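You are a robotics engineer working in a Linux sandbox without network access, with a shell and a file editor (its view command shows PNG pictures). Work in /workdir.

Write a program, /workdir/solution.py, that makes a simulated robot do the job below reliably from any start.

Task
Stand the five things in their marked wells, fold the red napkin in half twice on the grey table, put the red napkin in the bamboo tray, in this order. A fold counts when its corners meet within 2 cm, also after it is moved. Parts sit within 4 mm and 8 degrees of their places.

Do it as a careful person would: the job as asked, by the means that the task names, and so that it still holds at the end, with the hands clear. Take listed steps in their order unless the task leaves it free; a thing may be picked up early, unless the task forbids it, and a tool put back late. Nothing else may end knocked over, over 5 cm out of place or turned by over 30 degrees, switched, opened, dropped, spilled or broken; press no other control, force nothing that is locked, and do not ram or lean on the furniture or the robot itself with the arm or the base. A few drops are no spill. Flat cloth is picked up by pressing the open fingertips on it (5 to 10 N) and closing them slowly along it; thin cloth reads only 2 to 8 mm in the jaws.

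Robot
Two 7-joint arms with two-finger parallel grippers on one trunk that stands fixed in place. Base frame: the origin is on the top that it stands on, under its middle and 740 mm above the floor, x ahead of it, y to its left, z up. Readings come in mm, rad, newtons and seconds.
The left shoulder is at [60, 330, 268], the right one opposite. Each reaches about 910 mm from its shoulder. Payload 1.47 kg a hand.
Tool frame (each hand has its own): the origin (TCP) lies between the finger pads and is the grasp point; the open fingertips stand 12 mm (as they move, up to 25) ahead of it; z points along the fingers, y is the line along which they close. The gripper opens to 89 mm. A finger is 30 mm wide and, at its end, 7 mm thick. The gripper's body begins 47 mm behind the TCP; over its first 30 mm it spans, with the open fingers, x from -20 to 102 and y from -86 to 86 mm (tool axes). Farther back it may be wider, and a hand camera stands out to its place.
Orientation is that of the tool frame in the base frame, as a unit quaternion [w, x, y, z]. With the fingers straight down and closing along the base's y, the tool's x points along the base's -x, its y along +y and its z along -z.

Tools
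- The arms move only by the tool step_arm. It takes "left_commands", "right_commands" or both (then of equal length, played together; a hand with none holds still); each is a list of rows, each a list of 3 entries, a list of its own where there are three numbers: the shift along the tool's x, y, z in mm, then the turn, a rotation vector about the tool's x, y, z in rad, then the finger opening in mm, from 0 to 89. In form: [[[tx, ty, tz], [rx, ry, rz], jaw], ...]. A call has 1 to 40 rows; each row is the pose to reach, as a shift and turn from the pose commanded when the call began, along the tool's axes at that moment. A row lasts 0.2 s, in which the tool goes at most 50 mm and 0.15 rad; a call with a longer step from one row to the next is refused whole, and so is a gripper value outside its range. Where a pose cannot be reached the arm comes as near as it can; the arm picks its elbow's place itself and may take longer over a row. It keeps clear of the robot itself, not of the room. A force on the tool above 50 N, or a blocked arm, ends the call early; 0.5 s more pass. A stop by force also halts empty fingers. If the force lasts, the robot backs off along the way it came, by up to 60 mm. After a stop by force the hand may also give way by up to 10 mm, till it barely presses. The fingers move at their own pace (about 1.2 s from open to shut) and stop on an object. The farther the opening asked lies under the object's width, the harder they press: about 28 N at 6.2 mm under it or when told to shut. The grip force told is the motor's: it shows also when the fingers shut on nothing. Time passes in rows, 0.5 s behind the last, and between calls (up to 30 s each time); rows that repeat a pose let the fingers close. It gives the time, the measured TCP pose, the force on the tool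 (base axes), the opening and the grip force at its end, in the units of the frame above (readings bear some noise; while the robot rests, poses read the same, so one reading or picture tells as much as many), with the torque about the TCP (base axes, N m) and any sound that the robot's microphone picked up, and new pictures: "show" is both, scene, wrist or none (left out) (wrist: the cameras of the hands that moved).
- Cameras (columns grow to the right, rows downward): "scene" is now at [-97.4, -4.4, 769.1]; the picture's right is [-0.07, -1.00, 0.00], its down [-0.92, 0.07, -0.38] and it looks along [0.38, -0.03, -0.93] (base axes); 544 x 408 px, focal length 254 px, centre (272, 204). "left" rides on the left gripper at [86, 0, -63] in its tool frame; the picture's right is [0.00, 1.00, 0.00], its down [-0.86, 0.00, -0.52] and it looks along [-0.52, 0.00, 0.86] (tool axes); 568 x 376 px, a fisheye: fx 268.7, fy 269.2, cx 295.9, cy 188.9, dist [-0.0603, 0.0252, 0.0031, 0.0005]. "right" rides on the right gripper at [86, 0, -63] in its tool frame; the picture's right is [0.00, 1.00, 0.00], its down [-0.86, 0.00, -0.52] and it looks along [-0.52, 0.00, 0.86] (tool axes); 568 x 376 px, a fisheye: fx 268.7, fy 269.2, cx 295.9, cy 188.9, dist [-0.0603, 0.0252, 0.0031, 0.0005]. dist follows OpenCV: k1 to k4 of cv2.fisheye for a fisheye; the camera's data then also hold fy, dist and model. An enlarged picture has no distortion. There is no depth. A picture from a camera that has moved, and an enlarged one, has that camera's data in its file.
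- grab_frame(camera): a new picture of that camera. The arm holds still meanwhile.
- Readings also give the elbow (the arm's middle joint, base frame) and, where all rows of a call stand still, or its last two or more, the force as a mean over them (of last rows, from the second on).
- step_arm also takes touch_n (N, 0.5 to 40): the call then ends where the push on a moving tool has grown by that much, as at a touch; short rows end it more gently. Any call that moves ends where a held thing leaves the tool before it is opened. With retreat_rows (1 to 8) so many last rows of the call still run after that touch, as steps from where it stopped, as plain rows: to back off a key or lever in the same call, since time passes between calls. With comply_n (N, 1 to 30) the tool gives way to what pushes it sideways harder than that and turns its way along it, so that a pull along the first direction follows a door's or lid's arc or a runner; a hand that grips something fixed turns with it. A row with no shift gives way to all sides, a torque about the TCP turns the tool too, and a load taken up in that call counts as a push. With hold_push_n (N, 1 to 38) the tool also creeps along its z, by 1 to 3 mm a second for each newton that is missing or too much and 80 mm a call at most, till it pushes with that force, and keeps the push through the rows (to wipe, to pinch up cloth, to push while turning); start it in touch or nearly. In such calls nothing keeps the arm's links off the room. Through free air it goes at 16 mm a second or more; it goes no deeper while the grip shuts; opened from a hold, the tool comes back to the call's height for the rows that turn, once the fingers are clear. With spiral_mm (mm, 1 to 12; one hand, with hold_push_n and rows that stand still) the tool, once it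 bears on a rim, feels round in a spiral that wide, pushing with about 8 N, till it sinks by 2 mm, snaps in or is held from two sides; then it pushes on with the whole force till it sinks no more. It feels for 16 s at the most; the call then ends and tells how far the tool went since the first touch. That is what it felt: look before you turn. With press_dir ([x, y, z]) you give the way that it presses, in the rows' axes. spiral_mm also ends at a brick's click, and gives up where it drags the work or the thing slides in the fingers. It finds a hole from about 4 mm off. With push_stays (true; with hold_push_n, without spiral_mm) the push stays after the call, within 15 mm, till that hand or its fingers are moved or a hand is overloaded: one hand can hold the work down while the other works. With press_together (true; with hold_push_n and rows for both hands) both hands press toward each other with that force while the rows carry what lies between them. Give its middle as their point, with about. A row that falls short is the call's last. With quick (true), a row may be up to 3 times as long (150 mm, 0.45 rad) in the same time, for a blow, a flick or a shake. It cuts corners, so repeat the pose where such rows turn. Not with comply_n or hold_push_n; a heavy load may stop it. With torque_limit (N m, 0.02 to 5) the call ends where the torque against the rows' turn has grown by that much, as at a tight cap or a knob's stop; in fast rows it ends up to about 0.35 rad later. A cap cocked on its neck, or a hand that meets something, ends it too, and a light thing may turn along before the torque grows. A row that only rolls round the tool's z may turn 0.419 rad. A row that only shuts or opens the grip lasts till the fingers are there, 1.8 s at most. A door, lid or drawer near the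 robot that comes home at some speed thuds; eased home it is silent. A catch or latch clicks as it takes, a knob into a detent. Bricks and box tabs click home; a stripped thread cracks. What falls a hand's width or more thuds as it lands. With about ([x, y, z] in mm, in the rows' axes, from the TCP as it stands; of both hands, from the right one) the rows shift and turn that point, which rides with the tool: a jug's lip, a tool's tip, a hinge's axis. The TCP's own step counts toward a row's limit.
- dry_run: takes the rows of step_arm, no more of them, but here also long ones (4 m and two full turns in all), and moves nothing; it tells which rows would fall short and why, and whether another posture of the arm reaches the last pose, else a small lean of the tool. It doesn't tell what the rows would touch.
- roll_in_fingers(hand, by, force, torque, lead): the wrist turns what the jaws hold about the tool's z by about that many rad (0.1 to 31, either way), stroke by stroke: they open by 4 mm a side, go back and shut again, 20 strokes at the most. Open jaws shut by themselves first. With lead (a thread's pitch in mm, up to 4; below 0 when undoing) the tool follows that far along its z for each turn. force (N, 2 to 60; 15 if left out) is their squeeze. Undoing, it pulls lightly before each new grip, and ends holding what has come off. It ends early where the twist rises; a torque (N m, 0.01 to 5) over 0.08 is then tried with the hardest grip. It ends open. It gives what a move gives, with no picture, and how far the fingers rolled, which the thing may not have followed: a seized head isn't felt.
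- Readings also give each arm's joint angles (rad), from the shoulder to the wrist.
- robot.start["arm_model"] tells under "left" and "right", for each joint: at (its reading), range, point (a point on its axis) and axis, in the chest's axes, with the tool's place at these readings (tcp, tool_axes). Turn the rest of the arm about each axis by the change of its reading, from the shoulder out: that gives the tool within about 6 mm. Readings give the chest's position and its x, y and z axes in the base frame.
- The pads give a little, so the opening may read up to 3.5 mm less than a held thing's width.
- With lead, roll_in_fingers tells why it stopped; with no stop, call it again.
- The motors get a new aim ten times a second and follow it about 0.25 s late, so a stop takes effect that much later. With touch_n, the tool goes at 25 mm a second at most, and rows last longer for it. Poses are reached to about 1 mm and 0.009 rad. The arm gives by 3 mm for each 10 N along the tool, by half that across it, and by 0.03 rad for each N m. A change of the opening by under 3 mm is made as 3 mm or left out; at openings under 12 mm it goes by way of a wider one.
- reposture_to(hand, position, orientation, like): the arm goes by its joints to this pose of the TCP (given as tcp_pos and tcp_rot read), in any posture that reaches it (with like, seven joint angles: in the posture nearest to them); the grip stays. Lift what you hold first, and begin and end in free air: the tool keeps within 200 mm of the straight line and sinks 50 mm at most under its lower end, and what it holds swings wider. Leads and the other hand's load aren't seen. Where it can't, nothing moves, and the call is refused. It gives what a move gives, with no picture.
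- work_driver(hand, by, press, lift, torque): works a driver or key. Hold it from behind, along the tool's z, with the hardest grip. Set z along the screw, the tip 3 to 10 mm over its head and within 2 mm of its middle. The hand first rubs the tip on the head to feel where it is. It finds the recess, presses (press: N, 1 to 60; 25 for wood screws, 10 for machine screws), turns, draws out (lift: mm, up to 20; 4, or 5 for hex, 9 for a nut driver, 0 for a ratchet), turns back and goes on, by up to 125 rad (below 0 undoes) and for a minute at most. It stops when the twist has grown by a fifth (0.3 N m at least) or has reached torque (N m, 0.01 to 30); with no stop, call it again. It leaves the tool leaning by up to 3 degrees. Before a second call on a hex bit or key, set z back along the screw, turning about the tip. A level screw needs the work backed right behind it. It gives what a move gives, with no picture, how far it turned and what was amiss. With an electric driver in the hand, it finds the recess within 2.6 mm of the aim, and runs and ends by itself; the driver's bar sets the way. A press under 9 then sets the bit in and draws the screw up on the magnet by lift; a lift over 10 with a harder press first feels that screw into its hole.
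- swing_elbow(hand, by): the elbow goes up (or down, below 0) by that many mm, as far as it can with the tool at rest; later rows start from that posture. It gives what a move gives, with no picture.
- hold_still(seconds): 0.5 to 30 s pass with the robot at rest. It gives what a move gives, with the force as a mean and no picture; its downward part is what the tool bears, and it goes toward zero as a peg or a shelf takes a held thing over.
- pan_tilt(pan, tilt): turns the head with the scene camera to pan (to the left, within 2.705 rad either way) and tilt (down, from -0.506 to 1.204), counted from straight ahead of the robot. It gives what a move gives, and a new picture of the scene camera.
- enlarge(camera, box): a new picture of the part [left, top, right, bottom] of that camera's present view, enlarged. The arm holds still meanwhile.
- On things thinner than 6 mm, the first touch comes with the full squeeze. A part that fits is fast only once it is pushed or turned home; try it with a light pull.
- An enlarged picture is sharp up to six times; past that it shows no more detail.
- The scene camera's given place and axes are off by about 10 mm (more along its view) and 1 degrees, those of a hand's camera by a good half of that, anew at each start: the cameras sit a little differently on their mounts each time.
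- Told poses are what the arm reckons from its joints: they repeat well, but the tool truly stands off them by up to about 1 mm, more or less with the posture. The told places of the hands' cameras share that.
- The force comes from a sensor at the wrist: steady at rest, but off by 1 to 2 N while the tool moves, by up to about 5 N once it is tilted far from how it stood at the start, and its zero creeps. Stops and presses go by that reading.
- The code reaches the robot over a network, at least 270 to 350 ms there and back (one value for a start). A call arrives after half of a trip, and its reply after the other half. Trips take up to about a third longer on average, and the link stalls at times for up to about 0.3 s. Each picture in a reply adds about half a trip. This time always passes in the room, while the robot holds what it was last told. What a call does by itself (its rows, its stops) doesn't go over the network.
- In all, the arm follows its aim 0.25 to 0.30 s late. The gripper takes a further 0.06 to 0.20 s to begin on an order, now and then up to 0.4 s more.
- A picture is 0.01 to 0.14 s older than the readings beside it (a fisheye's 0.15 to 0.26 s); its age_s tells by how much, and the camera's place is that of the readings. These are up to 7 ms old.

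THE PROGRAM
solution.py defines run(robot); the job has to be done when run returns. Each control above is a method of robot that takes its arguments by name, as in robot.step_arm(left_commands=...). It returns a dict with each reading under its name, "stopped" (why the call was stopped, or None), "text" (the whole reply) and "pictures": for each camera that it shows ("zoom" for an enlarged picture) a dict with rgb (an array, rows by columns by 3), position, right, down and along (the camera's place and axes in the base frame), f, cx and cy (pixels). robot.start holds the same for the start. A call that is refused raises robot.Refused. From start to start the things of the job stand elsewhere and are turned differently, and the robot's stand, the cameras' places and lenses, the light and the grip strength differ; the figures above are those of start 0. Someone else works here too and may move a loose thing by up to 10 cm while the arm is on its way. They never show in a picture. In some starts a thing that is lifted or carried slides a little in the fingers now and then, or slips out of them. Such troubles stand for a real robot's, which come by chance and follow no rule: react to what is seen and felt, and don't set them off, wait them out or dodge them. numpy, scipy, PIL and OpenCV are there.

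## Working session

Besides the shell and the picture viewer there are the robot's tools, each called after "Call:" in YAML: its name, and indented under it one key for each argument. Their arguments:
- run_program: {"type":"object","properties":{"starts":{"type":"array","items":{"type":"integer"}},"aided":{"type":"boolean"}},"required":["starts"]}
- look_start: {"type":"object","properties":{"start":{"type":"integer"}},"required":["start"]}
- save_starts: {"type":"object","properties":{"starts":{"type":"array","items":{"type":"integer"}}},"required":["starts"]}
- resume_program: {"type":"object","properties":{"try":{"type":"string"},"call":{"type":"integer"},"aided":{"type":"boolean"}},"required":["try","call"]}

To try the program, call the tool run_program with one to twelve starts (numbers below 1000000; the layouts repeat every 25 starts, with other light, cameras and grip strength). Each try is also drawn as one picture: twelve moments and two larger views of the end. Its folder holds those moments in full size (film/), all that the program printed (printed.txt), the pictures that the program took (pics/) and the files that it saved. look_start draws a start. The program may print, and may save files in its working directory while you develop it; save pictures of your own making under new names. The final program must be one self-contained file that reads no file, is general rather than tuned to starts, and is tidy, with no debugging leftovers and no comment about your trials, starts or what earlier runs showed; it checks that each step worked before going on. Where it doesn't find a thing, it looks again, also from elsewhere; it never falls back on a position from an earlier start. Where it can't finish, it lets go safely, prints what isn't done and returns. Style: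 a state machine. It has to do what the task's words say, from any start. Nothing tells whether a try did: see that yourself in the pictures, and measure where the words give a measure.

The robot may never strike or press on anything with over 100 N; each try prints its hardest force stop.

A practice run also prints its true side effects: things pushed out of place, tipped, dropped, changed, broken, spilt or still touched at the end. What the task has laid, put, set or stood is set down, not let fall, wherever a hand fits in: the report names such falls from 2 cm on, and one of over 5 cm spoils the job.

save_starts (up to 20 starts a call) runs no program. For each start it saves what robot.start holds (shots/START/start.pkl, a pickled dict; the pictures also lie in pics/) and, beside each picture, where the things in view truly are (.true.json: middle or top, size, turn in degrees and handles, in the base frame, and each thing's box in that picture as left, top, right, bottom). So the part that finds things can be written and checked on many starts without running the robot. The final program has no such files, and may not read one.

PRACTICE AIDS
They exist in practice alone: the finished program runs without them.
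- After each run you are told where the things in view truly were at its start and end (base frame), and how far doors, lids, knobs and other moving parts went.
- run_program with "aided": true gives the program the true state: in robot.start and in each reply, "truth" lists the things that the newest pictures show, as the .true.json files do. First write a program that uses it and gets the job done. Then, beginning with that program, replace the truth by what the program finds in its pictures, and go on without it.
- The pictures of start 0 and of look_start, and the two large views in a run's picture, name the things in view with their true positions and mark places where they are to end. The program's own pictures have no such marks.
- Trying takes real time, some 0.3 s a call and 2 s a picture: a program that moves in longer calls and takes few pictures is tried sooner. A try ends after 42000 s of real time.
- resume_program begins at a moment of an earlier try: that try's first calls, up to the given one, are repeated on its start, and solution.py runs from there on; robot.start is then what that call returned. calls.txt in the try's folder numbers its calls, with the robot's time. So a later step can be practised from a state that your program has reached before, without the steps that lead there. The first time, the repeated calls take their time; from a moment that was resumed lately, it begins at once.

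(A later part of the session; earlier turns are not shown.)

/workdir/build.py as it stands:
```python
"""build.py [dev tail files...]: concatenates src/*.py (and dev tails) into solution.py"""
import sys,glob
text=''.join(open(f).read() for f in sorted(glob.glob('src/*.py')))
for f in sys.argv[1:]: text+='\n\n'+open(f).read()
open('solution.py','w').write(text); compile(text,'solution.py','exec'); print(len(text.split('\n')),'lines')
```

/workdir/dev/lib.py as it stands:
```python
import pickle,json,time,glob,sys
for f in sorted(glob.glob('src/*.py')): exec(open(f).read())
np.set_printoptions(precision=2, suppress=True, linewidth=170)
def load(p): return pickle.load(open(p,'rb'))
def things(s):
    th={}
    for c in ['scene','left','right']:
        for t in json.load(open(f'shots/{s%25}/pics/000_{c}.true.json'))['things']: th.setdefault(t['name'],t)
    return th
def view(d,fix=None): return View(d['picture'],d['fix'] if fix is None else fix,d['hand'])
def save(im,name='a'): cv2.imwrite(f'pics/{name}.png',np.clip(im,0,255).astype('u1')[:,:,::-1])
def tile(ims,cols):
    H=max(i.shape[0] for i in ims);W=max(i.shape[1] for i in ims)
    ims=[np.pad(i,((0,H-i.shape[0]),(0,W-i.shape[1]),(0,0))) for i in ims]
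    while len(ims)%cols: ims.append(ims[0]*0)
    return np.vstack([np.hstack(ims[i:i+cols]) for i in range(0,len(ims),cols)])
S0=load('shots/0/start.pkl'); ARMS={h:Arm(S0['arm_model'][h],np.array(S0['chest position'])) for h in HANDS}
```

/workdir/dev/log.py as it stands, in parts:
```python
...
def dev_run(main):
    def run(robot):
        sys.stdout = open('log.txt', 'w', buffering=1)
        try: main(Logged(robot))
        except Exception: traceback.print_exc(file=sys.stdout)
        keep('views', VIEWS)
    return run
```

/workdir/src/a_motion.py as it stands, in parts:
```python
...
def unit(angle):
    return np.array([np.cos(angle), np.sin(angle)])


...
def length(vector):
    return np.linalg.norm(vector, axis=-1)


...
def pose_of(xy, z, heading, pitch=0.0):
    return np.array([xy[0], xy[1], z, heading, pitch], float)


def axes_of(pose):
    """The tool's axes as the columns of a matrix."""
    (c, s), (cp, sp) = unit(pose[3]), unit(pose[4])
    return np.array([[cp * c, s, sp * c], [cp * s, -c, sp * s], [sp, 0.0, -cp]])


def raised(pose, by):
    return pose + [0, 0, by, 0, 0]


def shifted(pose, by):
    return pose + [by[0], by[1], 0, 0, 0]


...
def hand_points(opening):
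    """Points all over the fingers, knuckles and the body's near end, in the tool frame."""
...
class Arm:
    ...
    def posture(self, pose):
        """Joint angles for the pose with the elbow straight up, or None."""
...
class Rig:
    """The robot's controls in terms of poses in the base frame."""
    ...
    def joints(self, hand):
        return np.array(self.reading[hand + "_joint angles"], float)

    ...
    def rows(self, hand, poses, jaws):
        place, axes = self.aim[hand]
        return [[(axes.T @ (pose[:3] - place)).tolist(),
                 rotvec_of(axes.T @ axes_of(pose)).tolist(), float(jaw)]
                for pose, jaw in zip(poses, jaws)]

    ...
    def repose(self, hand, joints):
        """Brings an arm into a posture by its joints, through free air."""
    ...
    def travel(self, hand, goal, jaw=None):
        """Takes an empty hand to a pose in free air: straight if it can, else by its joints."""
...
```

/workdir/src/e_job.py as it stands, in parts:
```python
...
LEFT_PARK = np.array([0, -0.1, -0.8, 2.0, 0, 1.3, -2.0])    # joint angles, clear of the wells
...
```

Call:
run_program:
  starts: [0,5,14,22]
  aided: true

```text
start 0: the program ran to its end; ended at 146 s after 72 calls; force stops 0; side effects: none; picture: runs/012_start0/film.png
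truly, at the start (base frame, mm): salt shaker middle [89.0, -233.0, 32.0], turned -155.0 degrees; pepper shaker middle [356.0, -372.0, 32.0], turned -31.0 degrees; oil cruet middle [430.0, -299.0, 38.0], turned -31.0 degrees; toothpick case middle [225.0, -190.0, 36.0], turned 85.0 degrees; water cup middle [337.0, -213.0, 36.0], turned -119.0 degrees; red napkin middle [321.0, -45.0, 18.0], its own corners [[302.0, -93.0, 1.0], [224.0, -34.0, 17.0], [289.0, 75.0, 1.0], [430.0, -140.0, 3.0]], 32% lying open; grey table top [153.0, -15.0, 0.0], turned -90.0 degrees; taste tray top [341.0, 270.0, 5.0], turned 90.0 degrees; hand grip middle [285.0, -560.0, 6.0], turned 90.0 degrees; bamboo tray middle [301.0, 270.0, 10.0], turned 90.0 degrees; seed catcher middle [285.0, -655.0, 10.0], turned 90.0 degrees; cap nut middle [195.0, -555.0, 9.0], turned -90.0 degrees
truly, at the end (base frame, mm): salt shaker middle [89.0, -233.0, 32.0], turned -155.0 degrees; pepper shaker middle [188.0, 215.0, 37.0], turned 9.0 degrees; oil cruet middle [189.0, 263.0, 43.0], turned -28.0 degrees; toothpick case middle [188.0, 309.0, 41.0], turned 59.0 degrees; water cup middle [188.0, 359.0, 41.0], turned -111.0 degrees; red napkin middle [321.0, -45.0, 18.0], its own corners [[302.0, -93.0, 1.0], [224.0, -34.0, 17.0], [289.0, 75.0, 1.0], [430.0, -140.0, 3.0]], 32% lying open; grey table top [153.0, -15.0, 0.0], turned -90.0 degrees; taste tray top [341.0, 270.0, 5.0], turned 90.0 degrees; red mailer left wall top middle [345.0, 657.0, 2.0], turned to 0.0 degrees (shut 90.0, open 0.0); red mailer left inner wall middle [345.0, 624.0, 2.0], turned to 0.0 degrees (shut 90.0, open 0.0); red mailer left outer wall middle [345.0, 691.0, 2.0], turned to -0.0 degrees (shut 90.0, open 0.0);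 red mailer left front ear middle [426.0, 702.0, 2.0], turned to -0.0 degrees (shut 90.0, open 0.0); sea salt tin middle [301.0, 525.0, 9.0], turned 176.0 degrees; red mailer left back ear middle [263.0, 702.0, 2.0], turned to 0.0 degrees (shut 90.0, open 0.0); hand grip middle [285.0, -560.0, 6.0], turned 90.0 degrees; red mailer middle [345.0, 810.0, 2.0], turned 90.0 degrees
truly, parts that move: red mailer left inner wall turns from 90 (shut) to 0 (open) degrees: 0 at the start, 0 to 0 on the way, 0 at the end; red mailer left front ear turns from 90 (shut) to 0 (open) degrees: -0 at the start, -0 to -0 on the way, -0 at the end; red mailer left lid wing turns from 90 (shut) to 0 (open) degrees: 0 at the start, 0 to 0 on the way, 0 at the end; red mailer back wall turns from 90 (shut) to 0 (open) degrees: -0 at the start, -0 to -0 on the way, -0 at the end; red mailer lid turns from 90 (shut) to 0 (open) degrees: -0 at the start, -0 to -0 on the way, -0 at the end; red mailer tuck flap turns from 90 (shut) to 0 (open) degrees: -0 at the start, -0 to -0 on the way, -0 at the end; red mailer left wall top turns from 90 (shut) to 0 (open) degrees: 0 at the start, 0 to 0 on the way, 0 at the end; red mailer left outer wall turns from 90 (shut) to 0 (open) degrees: -0 at the start, -0 to -0 on the way, -0 at the end

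start 5: the program ran to its end; ended at 38 s after 19 calls; force stops 0; side effects: taste picks is still touched; picture: runs/012_start5/film.png
truly, at the start (base frame, mm): salt shaker middle [387.0, -272.0, 32.0], turned 15.0 degrees; pepper shaker middle [179.0, -304.0, 32.0], turned 64.0 degrees; oil cruet middle [314.0, -231.0, 38.0], turned -174.0 degrees; toothpick case middle [444.0, -383.0, 36.0], turned 26.0 degrees; water cup middle [285.0, -350.0, 36.0], turned -155.0 degrees; red napkin middle [240.0, -18.0, 18.0], its own corners [[216.0, -39.0, 1.0], [161.0, 62.0, 30.0], [245.0, 92.0, 1.0], [302.0, -74.0, 1.0]], 28% lying open; grey table top [154.0, 35.0, 0.0], turned -90.0 degrees; taste tray top [340.0, 320.0, 5.0], turned 90.0 degrees; hand grip middle [286.0, -510.0, 6.0], turned 90.0 degrees; cap nut middle [196.0, -505.0, 9.0], turned -90.0 degrees; bamboo tray middle [300.0, 320.0, 10.0], turned 90.0 degrees; seed catcher middle [285.0, -605.0, 10.0], turned 90.0 degrees; washer middle [86.0, -501.0, 17.0], turned 90.0 degrees; crossbar middle [206.0, -635.0, 9.0], turned 90.0 degrees
truly, at the end (base frame, mm): salt shaker middle [387.0, -272.0, 32.0], turned 15.0 degrees; pepper shaker middle [179.0, -304.0, 32.0], turned 64.0 degrees; oil cruet middle [314.0, -231.0, 38.0], turned -174.0 degrees; toothpick case middle [215.0, 310.0, 132.0], turned 63.0 degrees; water cup middle [285.0, -350.0, 36.0], turned -155.0 degrees; red napkin middle [240.0, -18.0, 18.0], its own corners [[216.0, -39.0, 1.0], [161.0, 62.0, 30.0], [245.0, 92.0, 1.0], [302.0, -74.0, 1.0]], 28% lying open; grey table top [154.0, 35.0, 0.0], turned -90.0 degrees; taste tray top [340.0, 320.0, 5.0], turned 90.0 degrees; bamboo tray middle [300.0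, 320.0, 10.0], turned 90.0 degrees; red mailer left inner wall middle [344.0, 674.0, 2.0], turned to 0.0 degrees (shut 90.0, open 0.0); sea salt tin middle [301.0, 575.0, 9.0], turned 176.0 degrees; red mailer left wall top middle [344.0, 707.0, 2.0], turned to 0.0 degrees (shut 90.0, open 0.0); red mailer left outer wall middle [344.0, 741.0, 2.0], turned to -0.0 degrees (shut 90.0, open 0.0); red mailer left front ear middle [426.0, 752.0, 2.0], turned to -0.0 degrees (shut 90.0, open 0.0); red mailer left back ear middle [263.0, 752.0, 2.0], turned to 0.0 degrees (shut 90.0, open 0.0); red mailer left lid wing middle [180.0, 761.0, 2.0], turned to 0.0 degrees (shut 90.0, open 0.0)
truly, parts that move: red mailer left inner wall turns from 90 (shut) to 0 (open) degrees: 0 at the start, 0 to 0 on the way, 0 at the end; red mailer left outer wall turns from 90 (shut) to 0 (open) degrees: -0 at the start, -0 to -0 on the way, -0 at the end; red mailer left front ear turns from 90 (shut) to 0 (open) degrees: -0 at the start, -0 to -0 on the way, -0 at the end; red mailer left lid wing turns from 90 (shut) to 0 (open) degrees: 0 at the start, 0 to 0 on the way, 0 at the end; red mailer lid turns from 90 (shut) to 0 (open) degrees: -0 at the start, -0 to -0 on the way, -0 at the end; red mailer tuck flap turns from 90 (shut) to 0 (open) degrees: -0 at the start, -0 to -0 on the way, -0 at the end; red mailer left wall top turns from 90 (shut) to 0 (open) degrees: 0 at the start, 0 to 0 on the way, 0 at the end; red mailer left back ear turns from 90 (shut) to 0 (open) degrees: 0 at the start, 0 to 0 on the way, 0 at the end

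start 14: the program ran to its end; ended at 38 s after 18 calls; force stops 0; side effects: taste picks is still touched; picture: runs/012_start14/film.png
truly, at the start (base frame, mm): salt shaker middle [227.0, -360.0, 32.0], turned -15.0 degrees; pepper shaker middle [329.0, -342.0, 32.0], turned -91.0 degrees; oil cruet middle [410.0, -435.0, 38.0], turned 173.0 degrees; toothpick case middle [338.0, -393.0, 36.0], turned 178.0 degrees; water cup middle [231.0, -272.0, 36.0], turned -147.0 degrees; red napkin middle [250.0, -139.0, 19.0], its own corners [[218.0, -178.0, 1.0], [135.0, -112.0, 23.0], [194.0, -50.0, 1.0], [373.0, -195.0, 1.0]], 32% lying open; grey table top [153.0, -65.0, 0.0], turned -90.0 degrees; taste tray top [341.0, 220.0, 5.0], turned 90.0 degrees; hand grip middle [285.0, -610.0, 6.0], turned 90.0 degrees; cap nut middle [195.0, -605.0, 9.0], turned -90.0 degrees; seed catcher middle [285.0, -705.0, 10.0], turned 90.0 degrees; crossbar middle [205.0, -735.0, 9.0], turned 90.0 degrees; juice cup middle [285.0, -795.0, 20.0], turned 90.0 degrees; washer middle [85.0, -601.0, 17.0], turned 90.0 degrees; star nut middle [148.0, -725.0, 9.0], turned -90.0 degrees; press spindle middle [85.0, -700.0, 49.0], turned 90.0 degrees
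truly, at the end (base frame, mm): salt shaker middle [227.0, -360.0, 32.0], turned -15.0 degrees; pepper shaker middle [329.0, -342.0, 32.0], turned -91.0 degrees; oil cruet middle [410.0, -435.0, 38.0], turned 173.0 degrees; toothpick case middle [216.0, 208.0, 131.0], turned -138.0 degrees; water cup middle [231.0, -272.0, 36.0], turned -147.0 degrees; red napkin middle [250.0, -139.0, 19.0], its own corners [[218.0, -178.0, 1.0], [135.0, -112.0, 23.0], [194.0, -50.0, 1.0], [373.0, -195.0, 1.0]], 32% lying open; grey table top [153.0, -65.0, 0.0], turned -90.0 degrees; taste tray top [341.0, 220.0, 5.0], turned 90.0 degrees; bamboo tray middle [301.0, 220.0, 10.0], turned 90.0 degrees; red mailer left outer wall middle [345.0, 641.0, 2.0], turned to -0.0 degrees (shut 90.0, open 0.0); red mailer left wall top middle [345.0, 607.0, 2.0], turned to 0.0 degrees (shut 90.0, open 0.0); red mailer left front ear middle [426.0, 652.0, 2.0], turned to -0.0 degrees (shut 90.0, open 0.0); red mailer left inner wall middle [345.0, 574.0, 2.0], turned to 0.0 degrees (shut 90.0, open 0.0); red mailer left back ear middle [263.0, 652.0, 2.0], turned to 0.0 degrees (shut 90.0, open 0.0); red mailer middle [345.0, 760.0, 2.0], turned 90.0 degrees; red mailer front wall middle [427.0, 760.0, 2.0], turned to 0.0 degrees (shut 90.0, open 0.0)
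truly, parts that move: red mailer left outer wall turns from 90 (shut) to 0 (open) degrees: -0 at the start, -0 to -0 on the way, -0 at the end; red mailer left wall top turns from 90 (shut) to 0 (open) degrees: 0 at the start, 0 to 0 on the way, 0 at the end; red mailer left front ear turns from 90 (shut) to 0 (open) degrees: -0 at the start, -0 to -0 on the way, -0 at the end; red mailer left inner wall turns from 90 (shut) to 0 (open) degrees: 0 at the start, 0 to 0 on the way, 0 at the end; red mailer left back ear turns from 90 (shut) to 0 (open) degrees: 0 at the start, 0 to 0 on the way, 0 at the end; red mailer front wall turns from 90 (shut) to 0 (open) degrees: 0 at the start, 0 to 0 on the way, 0 at the end; red mailer back wall turns from 90 (shut) to 0 (open) degrees: -0 at the start, -0 to -0 on the way, -0 at the end

start 22: the program ran to its end; ended at 38 s after 19 calls; force stops 0; side effects: taste picks is still touched; picture: runs/012_start22/film.png
truly, at the start (base frame, mm): salt shaker middle [382.0, -375.0, 32.0], turned 167.0 degrees; pepper shaker middle [157.0, -276.0, 32.0], turned -29.0 degrees; oil cruet middle [449.0, -217.0, 38.0], turned -58.0 degrees; toothpick case middle [206.0, -353.0, 36.0], turned -6.0 degrees; water cup middle [317.0, -279.0, 36.0], turned -120.0 degrees; red napkin middle [314.0, -10.0, 18.0], its own corners [[270.0, -63.0, 5.0], [202.0, -6.0, 20.0], [284.0, 93.0, 1.0], [478.0, -70.0, 2.0]], 38% lying open; grey table top [153.0, -15.0, 0.0], turned -90.0 degrees; taste tray top [340.0, 270.0, 5.0], turned 90.0 degrees; spacer tube middle [85.0, -705.0, 53.0], turned 90.0 degrees; crossbar middle [205.0, -685.0, 9.0], turned 90.0 degrees; juice cup middle [285.0, -745.0, 20.0], turned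 90.0 degrees; seed catcher middle [285.0, -655.0, 10.0], turned 90.0 degrees; press spindle middle [85.0, -650.0, 49.0], turned 90.0 degrees; spacer tube middle [85.0, -755.0, 53.0], turned 90.0 degrees; star nut middle [148.0, -675.0, 9.0], turned -90.0 degrees; star nut middle [148.0, -750.0, 9.0], turned -90.0 degrees
truly, at the end (base frame, mm): salt shaker middle [382.0, -375.0, 32.0], turned 167.0 degrees; pepper shaker middle [157.0, -276.0, 32.0], turned -29.0 degrees; oil cruet middle [449.0, -217.0, 38.0], turned -58.0 degrees; toothpick case middle [218.0, 258.0, 130.0], turned 38.0 degrees; water cup middle [317.0, -279.0, 36.0], turned -120.0 degrees; red napkin middle [314.0, -10.0, 18.0], its own corners [[270.0, -63.0, 5.0], [202.0, -6.0, 20.0], [284.0, 93.0, 1.0], [478.0, -70.0, 2.0]], 38% lying open; grey table top [153.0, -15.0, 0.0], turned -90.0 degrees; taste tray top [340.0, 270.0, 5.0], turned 90.0 degrees; bamboo tray middle [300.0, 270.0, 10.0], turned 90.0 degrees; red mailer left inner wall middle [344.0, 624.0, 2.0], turned to 0.0 degrees (shut 90.0, open 0.0); red mailer left wall top middle [344.0, 657.0, 2.0], turned to 0.0 degrees (shut 90.0, open 0.0); red mailer left outer wall middle [344.0, 691.0, 2.0], turned to -0.0 degrees (shut 90.0, open 0.0); red mailer left front ear middle [426.0, 702.0, 2.0], turned to -0.0 degrees (shut 90.0, open 0.0); sea salt tin middle [300.0, 525.0, 9.0], turned 176.0 degrees; red mailer left back ear middle [263.0, 702.0, 2.0], turned to 0.0 degrees (shut 90.0, open 0.0); red mailer middle [344.0, 810.0, 2.0], turned 90.0 degrees
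truly, parts that move: red mailer left inner wall turns from 90 (shut) to 0 (open) degrees: 0 at the start, 0 to 0 on the way, 0 at the end; red mailer left wall top turns from 90 (shut) to 0 (open) degrees: 0 at the start, 0 to 0 on the way, 0 at the end; red mailer left outer wall turns from 90 (shut) to 0 (open) degrees: -0 at the start, -0 to -0 on the way, -0 at the end; red mailer left front ear turns from 90 (shut) to 0 (open) degrees: -0 at the start, -0 to -0 on the way, -0 at the end; red mailer front wall turns from 90 (shut) to 0 (open) degrees: 0 at the start, 0 to 0 on the way, 0 at the end; red mailer lid turns from 90 (shut) to 0 (open) degrees: -0 at the start, -0 to -0 on the way, -0 at the end; red mailer left back ear turns from 90 (shut) to 0 (open) degrees: 0 at the start, 0 to 0 on the way, 0 at the end
```

```bash
cd /workdir && for s in 0 5 14 22; do echo == $s; grep -v '^STATE\|^{\|^  File\|^    [a-z~ ]' runs/012_start$s/log.txt | sed "s/{'name.*'centre': \(\[[^]]*\]\).*/\1/" | cut -c1-150; done; sed -n '/^1[3-9] /,/^26 /p' runs/012_start0/calls.log | cut -c1-330 | head -30
python3 - <<'E'
exec(open('dev/lib.py').read())
ims=[]
for s in (5,14,22):
    V=load(f'runs/012_start{s}/views.pkl'); ims.append(cv2.resize(view(V[-1]).rgb,(376,376)))
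V=load(f'runs/012_start0/views.pkl')
ims+= [cv2.resize(view(d).rgb,(376,376)) for d in V if d['tag']=='place'][:5]
save(tile(ims,4))
E
```

```text
== 0
[0, 1, 2, 3, 4] [303.13 267.96   0.01] [-0.   -1.07  4.56] [0.09 0.03 0.02] 0.07152832449884326
[0, 1, 2, 3, 4] [302.27 269.15   0.  ] [-0.92  0.21  4.85] [ 0.16 -0.04  0.1 ] 0.11767869746278091
[0, 1, 2, 3, 4] [302.05 269.83   0.01] [-0.47 -0.11  4.93] [ 0.06 -0.21 -0.25] 0.4293808821079755
  heading 145.14789868163783 room 19.607580929993276
   top PICKS [6.76 0.24] 12.33 1.0
   true PICKS [225.0, -190.0, 36.0] [ 226.76 -189.76]
   top PICKS [0.66 0.8 ] 12.45 0.4
   well [190.32 307.53] [189.65 307.66] held [218.42 258.18] [216.0, 259.0, 131.0]
   short -0.09999999999999432
  heading 110.41769920724892 room 23.607580929993276
   top WATER [1.97 3.17] 29.17 0.76
   true WATER [337.0, -213.0, 36.0] [ 337.97 -212.83]
   top WATER [1.12 0.08] 29.22 0.6
   well [190.36 358.29] [189.13 358.66] held [237.41 274.32] [235.0, 275.0, 130.0]
   short 1.4000000000000057
  heading 116.9263151039311 room 26.809963702572354
   top OIL [ 0.91 -1.66] 12.47 1.0
   true OIL [430.0, -299.0, 38.0] [ 430.91 -299.66]
   top OIL [ 0.42 -0.11] 12.35 0.49
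   well [190.5  262.42] [190.12 262.67] held [217.52 214.28] [215.0, 215.0, 132.0]
   short 0.8999999999999986
  heading 79.58487312314799 room 240.58761760245145
   top PEPPER [-1.05  0.85] 13.52 1.0
   true PEPPER [356.0, -372.0, 32.0] [ 356.95 -373.15]
   top PEPPER [ 1.86 -0.12] 13.24 0.53
   well [190.41 214.51] [190.62 214.67] held [223.94 158.24] [222.0, 159.0, 125.0]
   short 1.7000000000000028
  heading 176.99808975703704 room inf
Traceback (most recent call last):
Refused: it found no way there; nothing moved

During handling of the above exception, another exception occurred:

Traceback (most recent call last):
<run_path>.Trouble: the right arm cannot change its posture: it found no way there; nothing moved
== 5
[0, 1, 2, 3, 4] [300.1  317.35  -0.  ] [ 0.   -0.75  3.17] [0.05 0.03 0.02] 0.04193807816562743
[0, 1, 2, 3, 4] [301.11 319.37  -0.01] [-1.87 -0.56  1.98] [ 0.17 -0.19  0.13] 0.5222338778284744
[0, 1, 2, 3, 4] [300.2  318.89  -0.01] [-2.13 -1.4   2.07] [-0.18 -0.3   0.41] 1.195975460445908
  heading 80.2588054380296 room 81.75299506048212
   top PICKS [-0.09 -1.19] 12.34 1.0
   true PICKS [444.0, -383.0, 36.0] [ 443.91 -383.19]
   top PICKS [-0.22  0.45] 12.3 0.39
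   well [187.96 357.32] [188.67 359.22] held None [215.0, 310.0, 132.0]
Traceback (most recent call last):
TypeError: unsupported operand type(s) for -: 'float' and 'NoneType'
== 14
[0, 1, 2, 3, 4] [304.68 218.87   0.  ] [-0.   -0.51  2.17] [ 0.01 -0.06 -0.04] 0.07549784129068697
[0, 1, 2, 3, 4] [301.45 219.15   0.  ] [0.75 1.68 3.57] [-0.11 -0.06 -0.03] 0.13127276851538952
[0, 1, 2, 3, 4] [301.27 220.08   0.01] [1.52 2.24 3.59] [ 0.04 -0.31 -0.48] 0.3210974571413316
  heading 75.03098386482128 room 17.015294112584435
   top PICKS [ 0.3  -0.59] 12.39 1.0
   true PICKS [338.0, -393.0, 36.0] [ 338.3  -394.59]
   top PICKS [ 0.71 -0.27] 12.38 0.38
   well [190.44 257.19] [188.87 257.93] held None [215.0, 209.0, 131.0]
Traceback (most recent call last):
TypeError: unsupported operand type(s) for -: 'float' and 'NoneType'
== 22
[0, 1, 2, 3, 4] [313.61 269.34   0.01] [ 0.   -2.31  9.78] [0.14 0.06 0.03] 0.0887104804311875
[0, 1, 2, 3, 4] [301.74 269.85   0.01] [ 2.48  6.7  15.24] [-0.12  0.1   0.15] 0.3157742202712112
[0, 1, 2, 3, 4] [301.5 269.2   0. ] [ 2.62  6.48 15.26] [-0.25 -0.01  0.51] 0.4538754298411424
  heading 79.1993078521886 room 44.021862062022215
   top PICKS [ 2.99 -1.06] 12.44 1.0
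   true PICKS [206.0, -353.0, 36.0] [ 204.99 -353.06]
   top PICKS [ 1.17 -0.57] 12.17 0.39
   well [188.99 307.71] [189.49 308.15] held None [218.0, 258.0, 130.0]
Traceback (most recent call last):
TypeError: unsupported operand type(s) for -: 'float' and 'NoneType'
13 dry_run {'right_commands': 4} real 80
14 grab_frame {'camera': 'right'} real 83
15 step_arm {'right_commands': 4} real 88 t=27.8 |r [237.9, -197.8, 66.0] F[0.2, 0.0, 0.4] gap 46.0 gf 0.1 None
16 step_arm {'right_commands': 1} real 99 t=30.7 |r [237.8, -196.6, 65.8] F[0.1, -0.1, 0.3] gap 23.6 gf 27.7 None
17 step_arm {'right_commands': 18} real 116 t=35.4 |r [223.7, 246.6, 160.9] F[0.2, -0.2, -0.2] gap 23.6 gf 27.4 None
18 enlarge {'camera': 'right', 'box': [237, 166, 357, 325]} real 118
19 step_arm {'right_commands': 6} real 125 t=38.0 |r [196.6, 296.2, 96.8] F[0.0, 0.4, -0.2] gap 23.6 gf 27.6 None
20 step_arm {'right_commands': 12, 'touch_n': 3} real 136 t=41.4 |r [196.2, 296.3, 70.9] F[0.2, -0.1, 0.9] gap 23.6 gf 27.1 stopped in row 12 (right hand): the force on the tool changed by as much as was asked; the commanded pose now lies on the row's line, as far along as the tool got
      > stopped in row 12 (right hand): the force on the tool changed by as much as was asked; the commanded pose now lies on the row's line, as far along as the tool got
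21 step_arm {'right_commands': 1} real 141 t=43.0 |r [196.2, 296.2, 70.8] F[0.1, 0.0, 0.2] gap 35.6 gf 0.0 None
22 step_arm {'right_commands': 4} real 145 t=44.7 |r [195.9, 294.4, 160.8] F[0.1, 0.0, -0.3] gap 35.6 gf 0.0 None
23 step_arm {'right_commands': 16} real 154 t=49.5 |r [510.5, -329.7, 250.9] F[0.2, 0.0, 0.1] gap 88.8 gf 0.0 None
24 grab_frame {'camera': 'right'} real 156
25 step_arm {'right_commands': 6} real 163 t=52.2 |r [440.1, -540.2, 261.4] F[0.3, -0.1, 0.0] gap 88.8 gf 0.0 None
26 grab_frame {'camera': 'right'} real 166
```

View /workdir/pics/a.png

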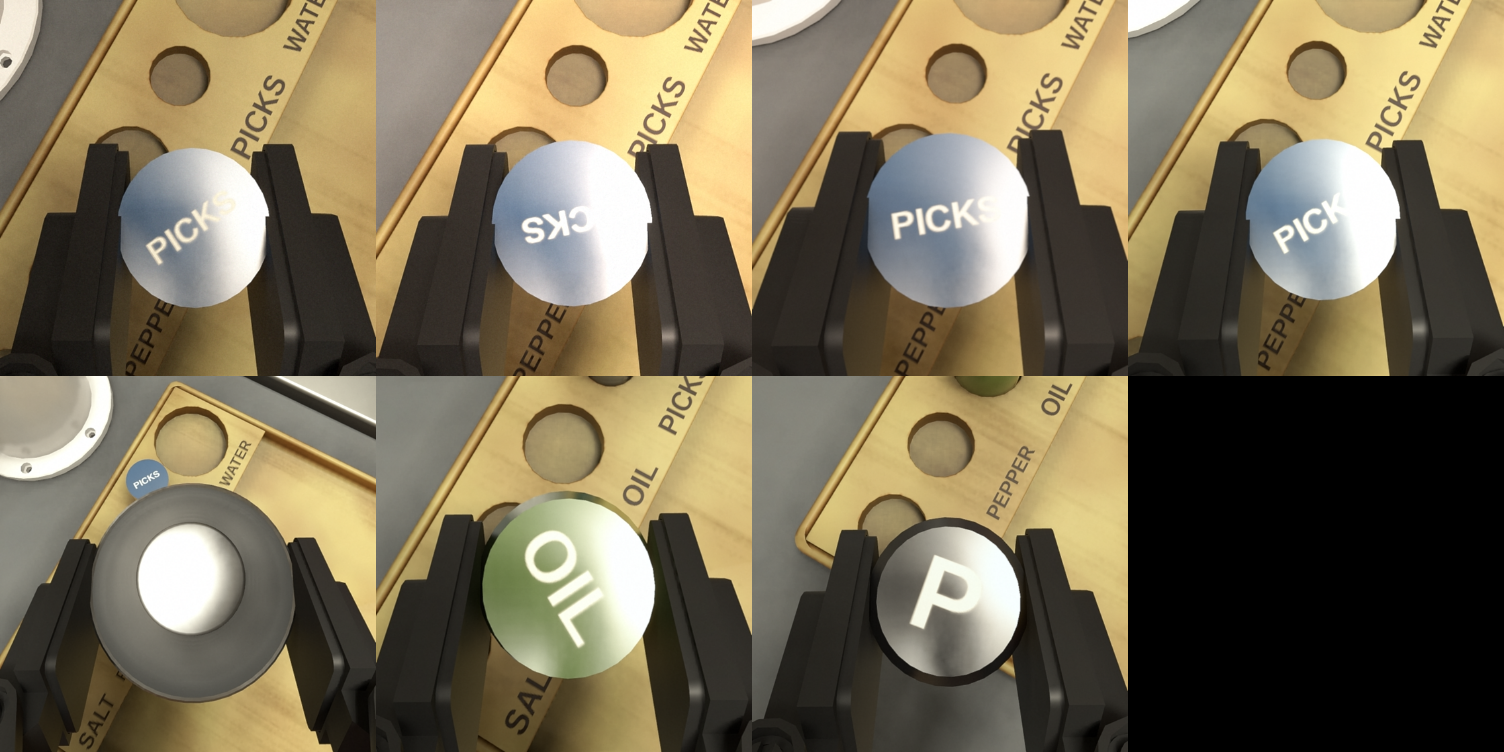

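```bash
cd /workdir && cat dev/e6.py; ls runs/009_start0; head -50 runs/009_start0/log.txt | cut -c1-170
```

```text
import time, sys, re
def run(robot):
    sys.stdout = open('log.txt','w')
    b = Bot(robot); pi = np.pi; t0=time.time()
    ch = np.array(robot.start['chest position'])
    K = {h: Kin(robot.start['arm_model'][h], ch) for h in ('left','right')}
    def rep(h, p, R, q=None):
        q = K[h].nice(np.array(p, float), R, h) if q is None else q
        try:
            b.last = robot.reposture_to(hand=h, position=list(p), orientation=quat(R), like=q.tolist())
        except robot.Refused as e: print('refused', e)
    def probe(h,y,yaw,pitch,z,xs=(188,)):
        p0,R0=b.pose(h); R=down(yaw,pitch); v=Rot.from_matrix(R0.T@R).as_rotvec().tolist()
        rows=[[(R0.T@(np.array(p)-p0)).tolist(),v,40] for p in ([270,250,z],[260,y,z],[160,y,z])]
        t=robot.dry_run(**{h+'_commands':rows})['text']
        m=re.search(r'\(row (\d+): ([^;]*); short by ([\d.]+) mm and ([\d.]+)',t)
        if not m: return '  ok  '
        w=m.group(2); c='B' if 'body' in w else 'A' if 'other' in w else 'S' if 'stret' in w else 'J' if 'joint' in w else '?'
        return f"{m.group(1)}{c}{float(m.group(3)):3.0f}{'r' if float(m.group(4))>0.02 else ' '}"
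    q=np.array([0,-0.1,-0.8,2.0,0,1.3,-2.0]); p,R,_,_=K['left'].fk(q)
    rep('left', p, R, q)
    rep('right', [270,250,90], down(-pi/2,0))
    k=int(round(robot.start['left_tcp_pos'][0]))
    y=320 if k>455 else 363 if k<400 else 412
    yaws=np.arange(-2.8,2.81,0.4)
    print(y,'    ',' '.join(f'{a:6.1f}' for a in yaws))
    for pitch in (-.8,-.5,-.25,0,.25,.5,.8):
        print(f'{pitch:8}',' '.join(probe('right',y,-pi/2+a,pitch,66) for a in yaws))
    print(time.time()-t0)
    sys.stdout.flush()
calls.txt
film
film.png
log.txt
pics
printed.txt
solution.py
320        -2.8   -2.4   -2.0   -1.6   -1.2   -0.8   -0.4   -0.0    0.4    0.8    1.2    1.6    2.0    2.4    2.8
    -0.8 3B 39  3B 28  3B  6  2S 36  1S  9r 1S 11r 1S 11r 1S 11r 1S  8r 1A  7r 1A  9r 1A 10r 1A 11r 1A 10r 3B 64 
    -0.5 3B 39  3B 28  3B  6    ok   2S 48  1S  2r 1S  4r 1S  3r 2S 60  2S 24  2A 71r 1A  1r 2A 19  3A 71  3B 65 
   -0.25 3B 39  3B 26  3B  8  3B  6  3B 12  2S 15  2S 23  2S 20  2S  7  3A 61  3B 92  3B100  3B 61  3B 46  3B 63 
       0 3A 44  3A 36  3A 33  3A 29  3A 28  3A 31  3B 54  3B 60  3B 40  3B 32  3B 76  3B 82  3B 56  3B 32  3B 56 
    0.25 2S  9  3A 44  3A 56  3A 67  3A 56  3A 53  3B 63  3B 56  3B 39  3B 29  3B 53  3B 54  3B 40  2S 17  2J 23 
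     0.5 2S 65  2S 35  2A 69  1A  1r 2A 31  3A 76  3B 67  3B 46  3B 39  3B 25  3A 25  3A 24  2S 54  1S  2r 1S  6r
     0.8 1A 12r 1A 12r 1A 11r 1A  9r 1A  3r 2A  3  3B 67  3B 43  3B 39  3B 25    ok   2S 46  1S  4r 1S  8r 1S 11r
249.0109453201294
```

```bash
cd /workdir && cat > dev/p1.py <<'E'
import re
def main(robot):
    rig = Rig(robot); rig.repose('left', LEFT_PARK)
    rig.travel('right', np.array([230,-170,170,3.3,.8]), 44)
    print(rig.joints('right'))
    salt=np.array([89.,-233])
    def probe(h,pitch,reach,z):
        g=pose_of(salt-reach*unit(h),z,h,pitch)
        t=robot.dry_run(right_commands=rig.rows('right',[raised(shifted(g,-40*unit(h)),68),raised(g,50),g],[44]*3))['text']
        m=re.search(r'\(row (\d+): ([^;]*); short by ([\d.]+) mm and ([\d.]+)',t)
        ok='y' if rig.arms['right'].posture(g) is not None else 'n'
        if not m: return '  ok   '+ok
        w=m.group(2); c='B' if 'body' in w else 'A' if 'other' in w else 'S' if 'stret' in w else 'J' if 'joint' in w else '?'
        return f"{m.group(1)}{c}{float(m.group(3)):3.0f}{'r' if float(m.group(4))>0.02 else ' '} {ok}"
    hs=(170,190,205,220,230,240,250)
    print('         ',' '.join(f'{h:8d}' for h in hs))
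    for pitch in (.55,.8,1.05):
        for reach in (14,22):
            print(f'{pitch:5} {reach:3}',' '.join(probe(np.radians(h),pitch,reach,58) for h in hs))
run = dev_run(main)
E
python3 build.py dev/log.py dev/p1.py
```

```text
868 lines
```

Call:
run_program:
  starts: [0]

```text
start 0: the program ran to its end; ended at 27 s after 45 calls; force stops 0; side effects: none; picture: runs/013_start0/film.png
truly, at the start (base frame, mm): salt shaker middle [89.0, -233.0, 32.0], turned -155.0 degrees; pepper shaker middle [356.0, -372.0, 32.0], turned -31.0 degrees; oil cruet middle [430.0, -299.0, 38.0], turned -31.0 degrees; toothpick case middle [225.0, -190.0, 36.0], turned 85.0 degrees; water cup middle [337.0, -213.0, 36.0], turned -119.0 degrees; red napkin middle [321.0, -45.0, 18.0], its own corners [[302.0, -93.0, 1.0], [224.0, -34.0, 17.0], [289.0, 75.0, 1.0], [430.0, -140.0, 3.0]], 32% lying open; grey table top [153.0, -15.0, 0.0], turned -90.0 degrees; taste tray top [341.0, 270.0, 5.0], turned 90.0 degrees; hand grip middle [285.0, -560.0, 6.0], turned 90.0 degrees; bamboo tray middle [301.0, 270.0, 10.0], turned 90.0 degrees; seed catcher middle [285.0, -655.0, 10.0], turned 90.0 degrees; cap nut middle [195.0, -555.0, 9.0], turned -90.0 degrees
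truly, at the end (base frame, mm): salt shaker middle [89.0, -233.0, 32.0], turned -155.0 degrees; pepper shaker middle [356.0, -372.0, 32.0], turned -31.0 degrees; oil cruet middle [430.0, -299.0, 38.0], turned -31.0 degrees; toothpick case middle [225.0, -190.0, 36.0], turned 85.0 degrees; water cup middle [337.0, -213.0, 36.0], turned -119.0 degrees; red napkin middle [321.0, -45.0, 18.0], its own corners [[302.0, -93.0, 1.0], [224.0, -34.0, 17.0], [289.0, 75.0, 1.0], [430.0, -140.0, 3.0]], 32% lying open; grey table top [153.0, -15.0, 0.0], turned -90.0 degrees; taste tray top [341.0, 270.0, 5.0], turned 90.0 degrees; red mailer left inner wall middle [345.0, 624.0, 2.0], turned to 0.0 degrees (shut 90.0, open 0.0); red mailer left wall top middle [345.0, 657.0, 2.0], turned to 0.0 degrees (shut 90.0, open 0.0); red mailer left outer wall middle [345.0, 691.0, 2.0], turned to -0.0 degrees (shut 90.0, open 0.0); red mailer left front ear middle [426.0, 702.0, 2.0], turned to -0.0 degrees (shut 90.0, open 0.0); sea salt tin middle [301.0, 525.0, 9.0], turned 176.0 degrees; red mailer middle [345.0, 810.0, 2.0], turned 90.0 degrees; red mailer front wall middle [427.0, 810.0, 2.0], turned to 0.0 degrees (shut 90.0, open 0.0); red mailer lid middle [180.0, 810.0, 2.0], turned to -0.0 degrees (shut 90.0, open 0.0)
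truly, parts that move: red mailer left inner wall turns from 90 (shut) to 0 (open) degrees: 0 at the start, 0 to 0 on the way, 0 at the end; red mailer left front ear turns from 90 (shut) to 0 (open) degrees: -0 at the start, -0 to -0 on the way, -0 at the end; red mailer left lid wing turns from 90 (shut) to 0 (open) degrees: 0 at the start, 0 to 0 on the way, 0 at the end; red mailer back wall turns from 90 (shut) to 0 (open) degrees: -0 at the start, -0 to -0 on the way, -0 at the end; red mailer lid turns from 90 (shut) to 0 (open) degrees: -0 at the start, -0 to -0 on the way, -0 at the end; red mailer tuck flap turns from 90 (shut) to 0 (open) degrees: -0 at the start, -0 to -0 on the way, -0 at the end; red mailer left wall top turns from 90 (shut) to 0 (open) degrees: 0 at the start, 0 to 0 on the way, 0 at the end; red mailer left outer wall turns from 90 (shut) to 0 (open) degrees: -0 at the start, -0 to -0 on the way, -0 at the end
```

```bash
cd /workdir && cat runs/013_start0/log.txt; grep '>' runs/013_start0/calls.log | cut -c1-330 | sed -n '1p;6p;20p;28p'
```

```text
[ 0.38 -0.07  0.12  2.37  0.25  1.62 -2.9 ]
               170      190      205      220      230      240      250
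 0.55  14 2B 22  n 3B 46  y 3B 27  y   ok   y 3B 50  n 3B 48  n 3B 48  n
 0.55  22 2B 30  n   ok   y   ok   y   ok   y   ok   n   ok   n   ok   n
  0.8  14 2B 12  y 3B 46  y 3B 39  y   ok   n   ok   n   ok   n   ok   n
  0.8  22 3B 49  y   ok   y   ok   y   ok   n   ok   n   ok   n   ok   n
 1.05  14 3B 47  n 3B 46  n 3B 34  n   ok   n   ok   n   ok   n   ok   n
 1.05  22 3B 47  n 3B 38  n   ok   n   ok   n   ok   n   ok   n   ok   n
      > right hand would fall short: row 2, 3 (row 2: the arm would meet the robot's body; short by 22.0 mm and 0.0 rad; no clear posture reaches the last pose from here)
      > right hand would fall short: row 3 (row 3: the arm would meet the robot's body; short by 48.0 mm and 0.0 rad; no clear posture reaches the last pose from here; it does with the tool turned by [-0.07, -0.209, 0.14] rad about the base axes)
```

```bash
cd /workdir && python3 - <<'E'
exec(open('dev/lib.py').read())
salt=np.array([89.,-233]); a=ARMS['right']; print(a.low,a.high)
for pitch in (.55,.8,1.05):
    for reach in (14,18,22):
        o=''
        for h in np.radians((170,190,205,212,220,230,240,250)):
            g=pose_of(salt-reach*unit(h),58,h,pitch); P=hand_points(44)@axes_of(g).T+g[:3]
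            q=a.posture(g)
            o+=f' {length(P[:,:2]-a.foot).min():5.0f} {"" if q is None else round(q[6],2):>5}'
        print(pitch,reach,o)
E
```

```text
[-3.05 -2.02 -3.05 -0.05 -3.05 -1.66 -3.05] [3.05 2.06 3.05 3.16 3.05 3.11 3.05]
0.55 14     49          69 -2.84    72 -2.91    75 -2.95    78 -2.99    82          87          91      
0.55 18     52          72 -2.85    76 -2.92    78 -2.95    82 -2.99    86          91          95      
0.55 22     55          74 -2.85    79 -2.92    82 -2.96    85 -2.99    90          95          99      
0.8 14     58 -2.92    68 -2.97    71 -3.01    73          76          80          85          89      
0.8 18     62 -2.93    70 -2.98    74 -3.01    76          79          84          89          93      
0.8 22     65 -2.93    73 -2.98    77 -3.01    80          83          88          93          97      
1.05 14     67          68          70          72          75          80          85          89      
1.05 18     68          70          73          76          79          84          89          93      
1.05 22     69          72          76          79          83          88          93          97      
```

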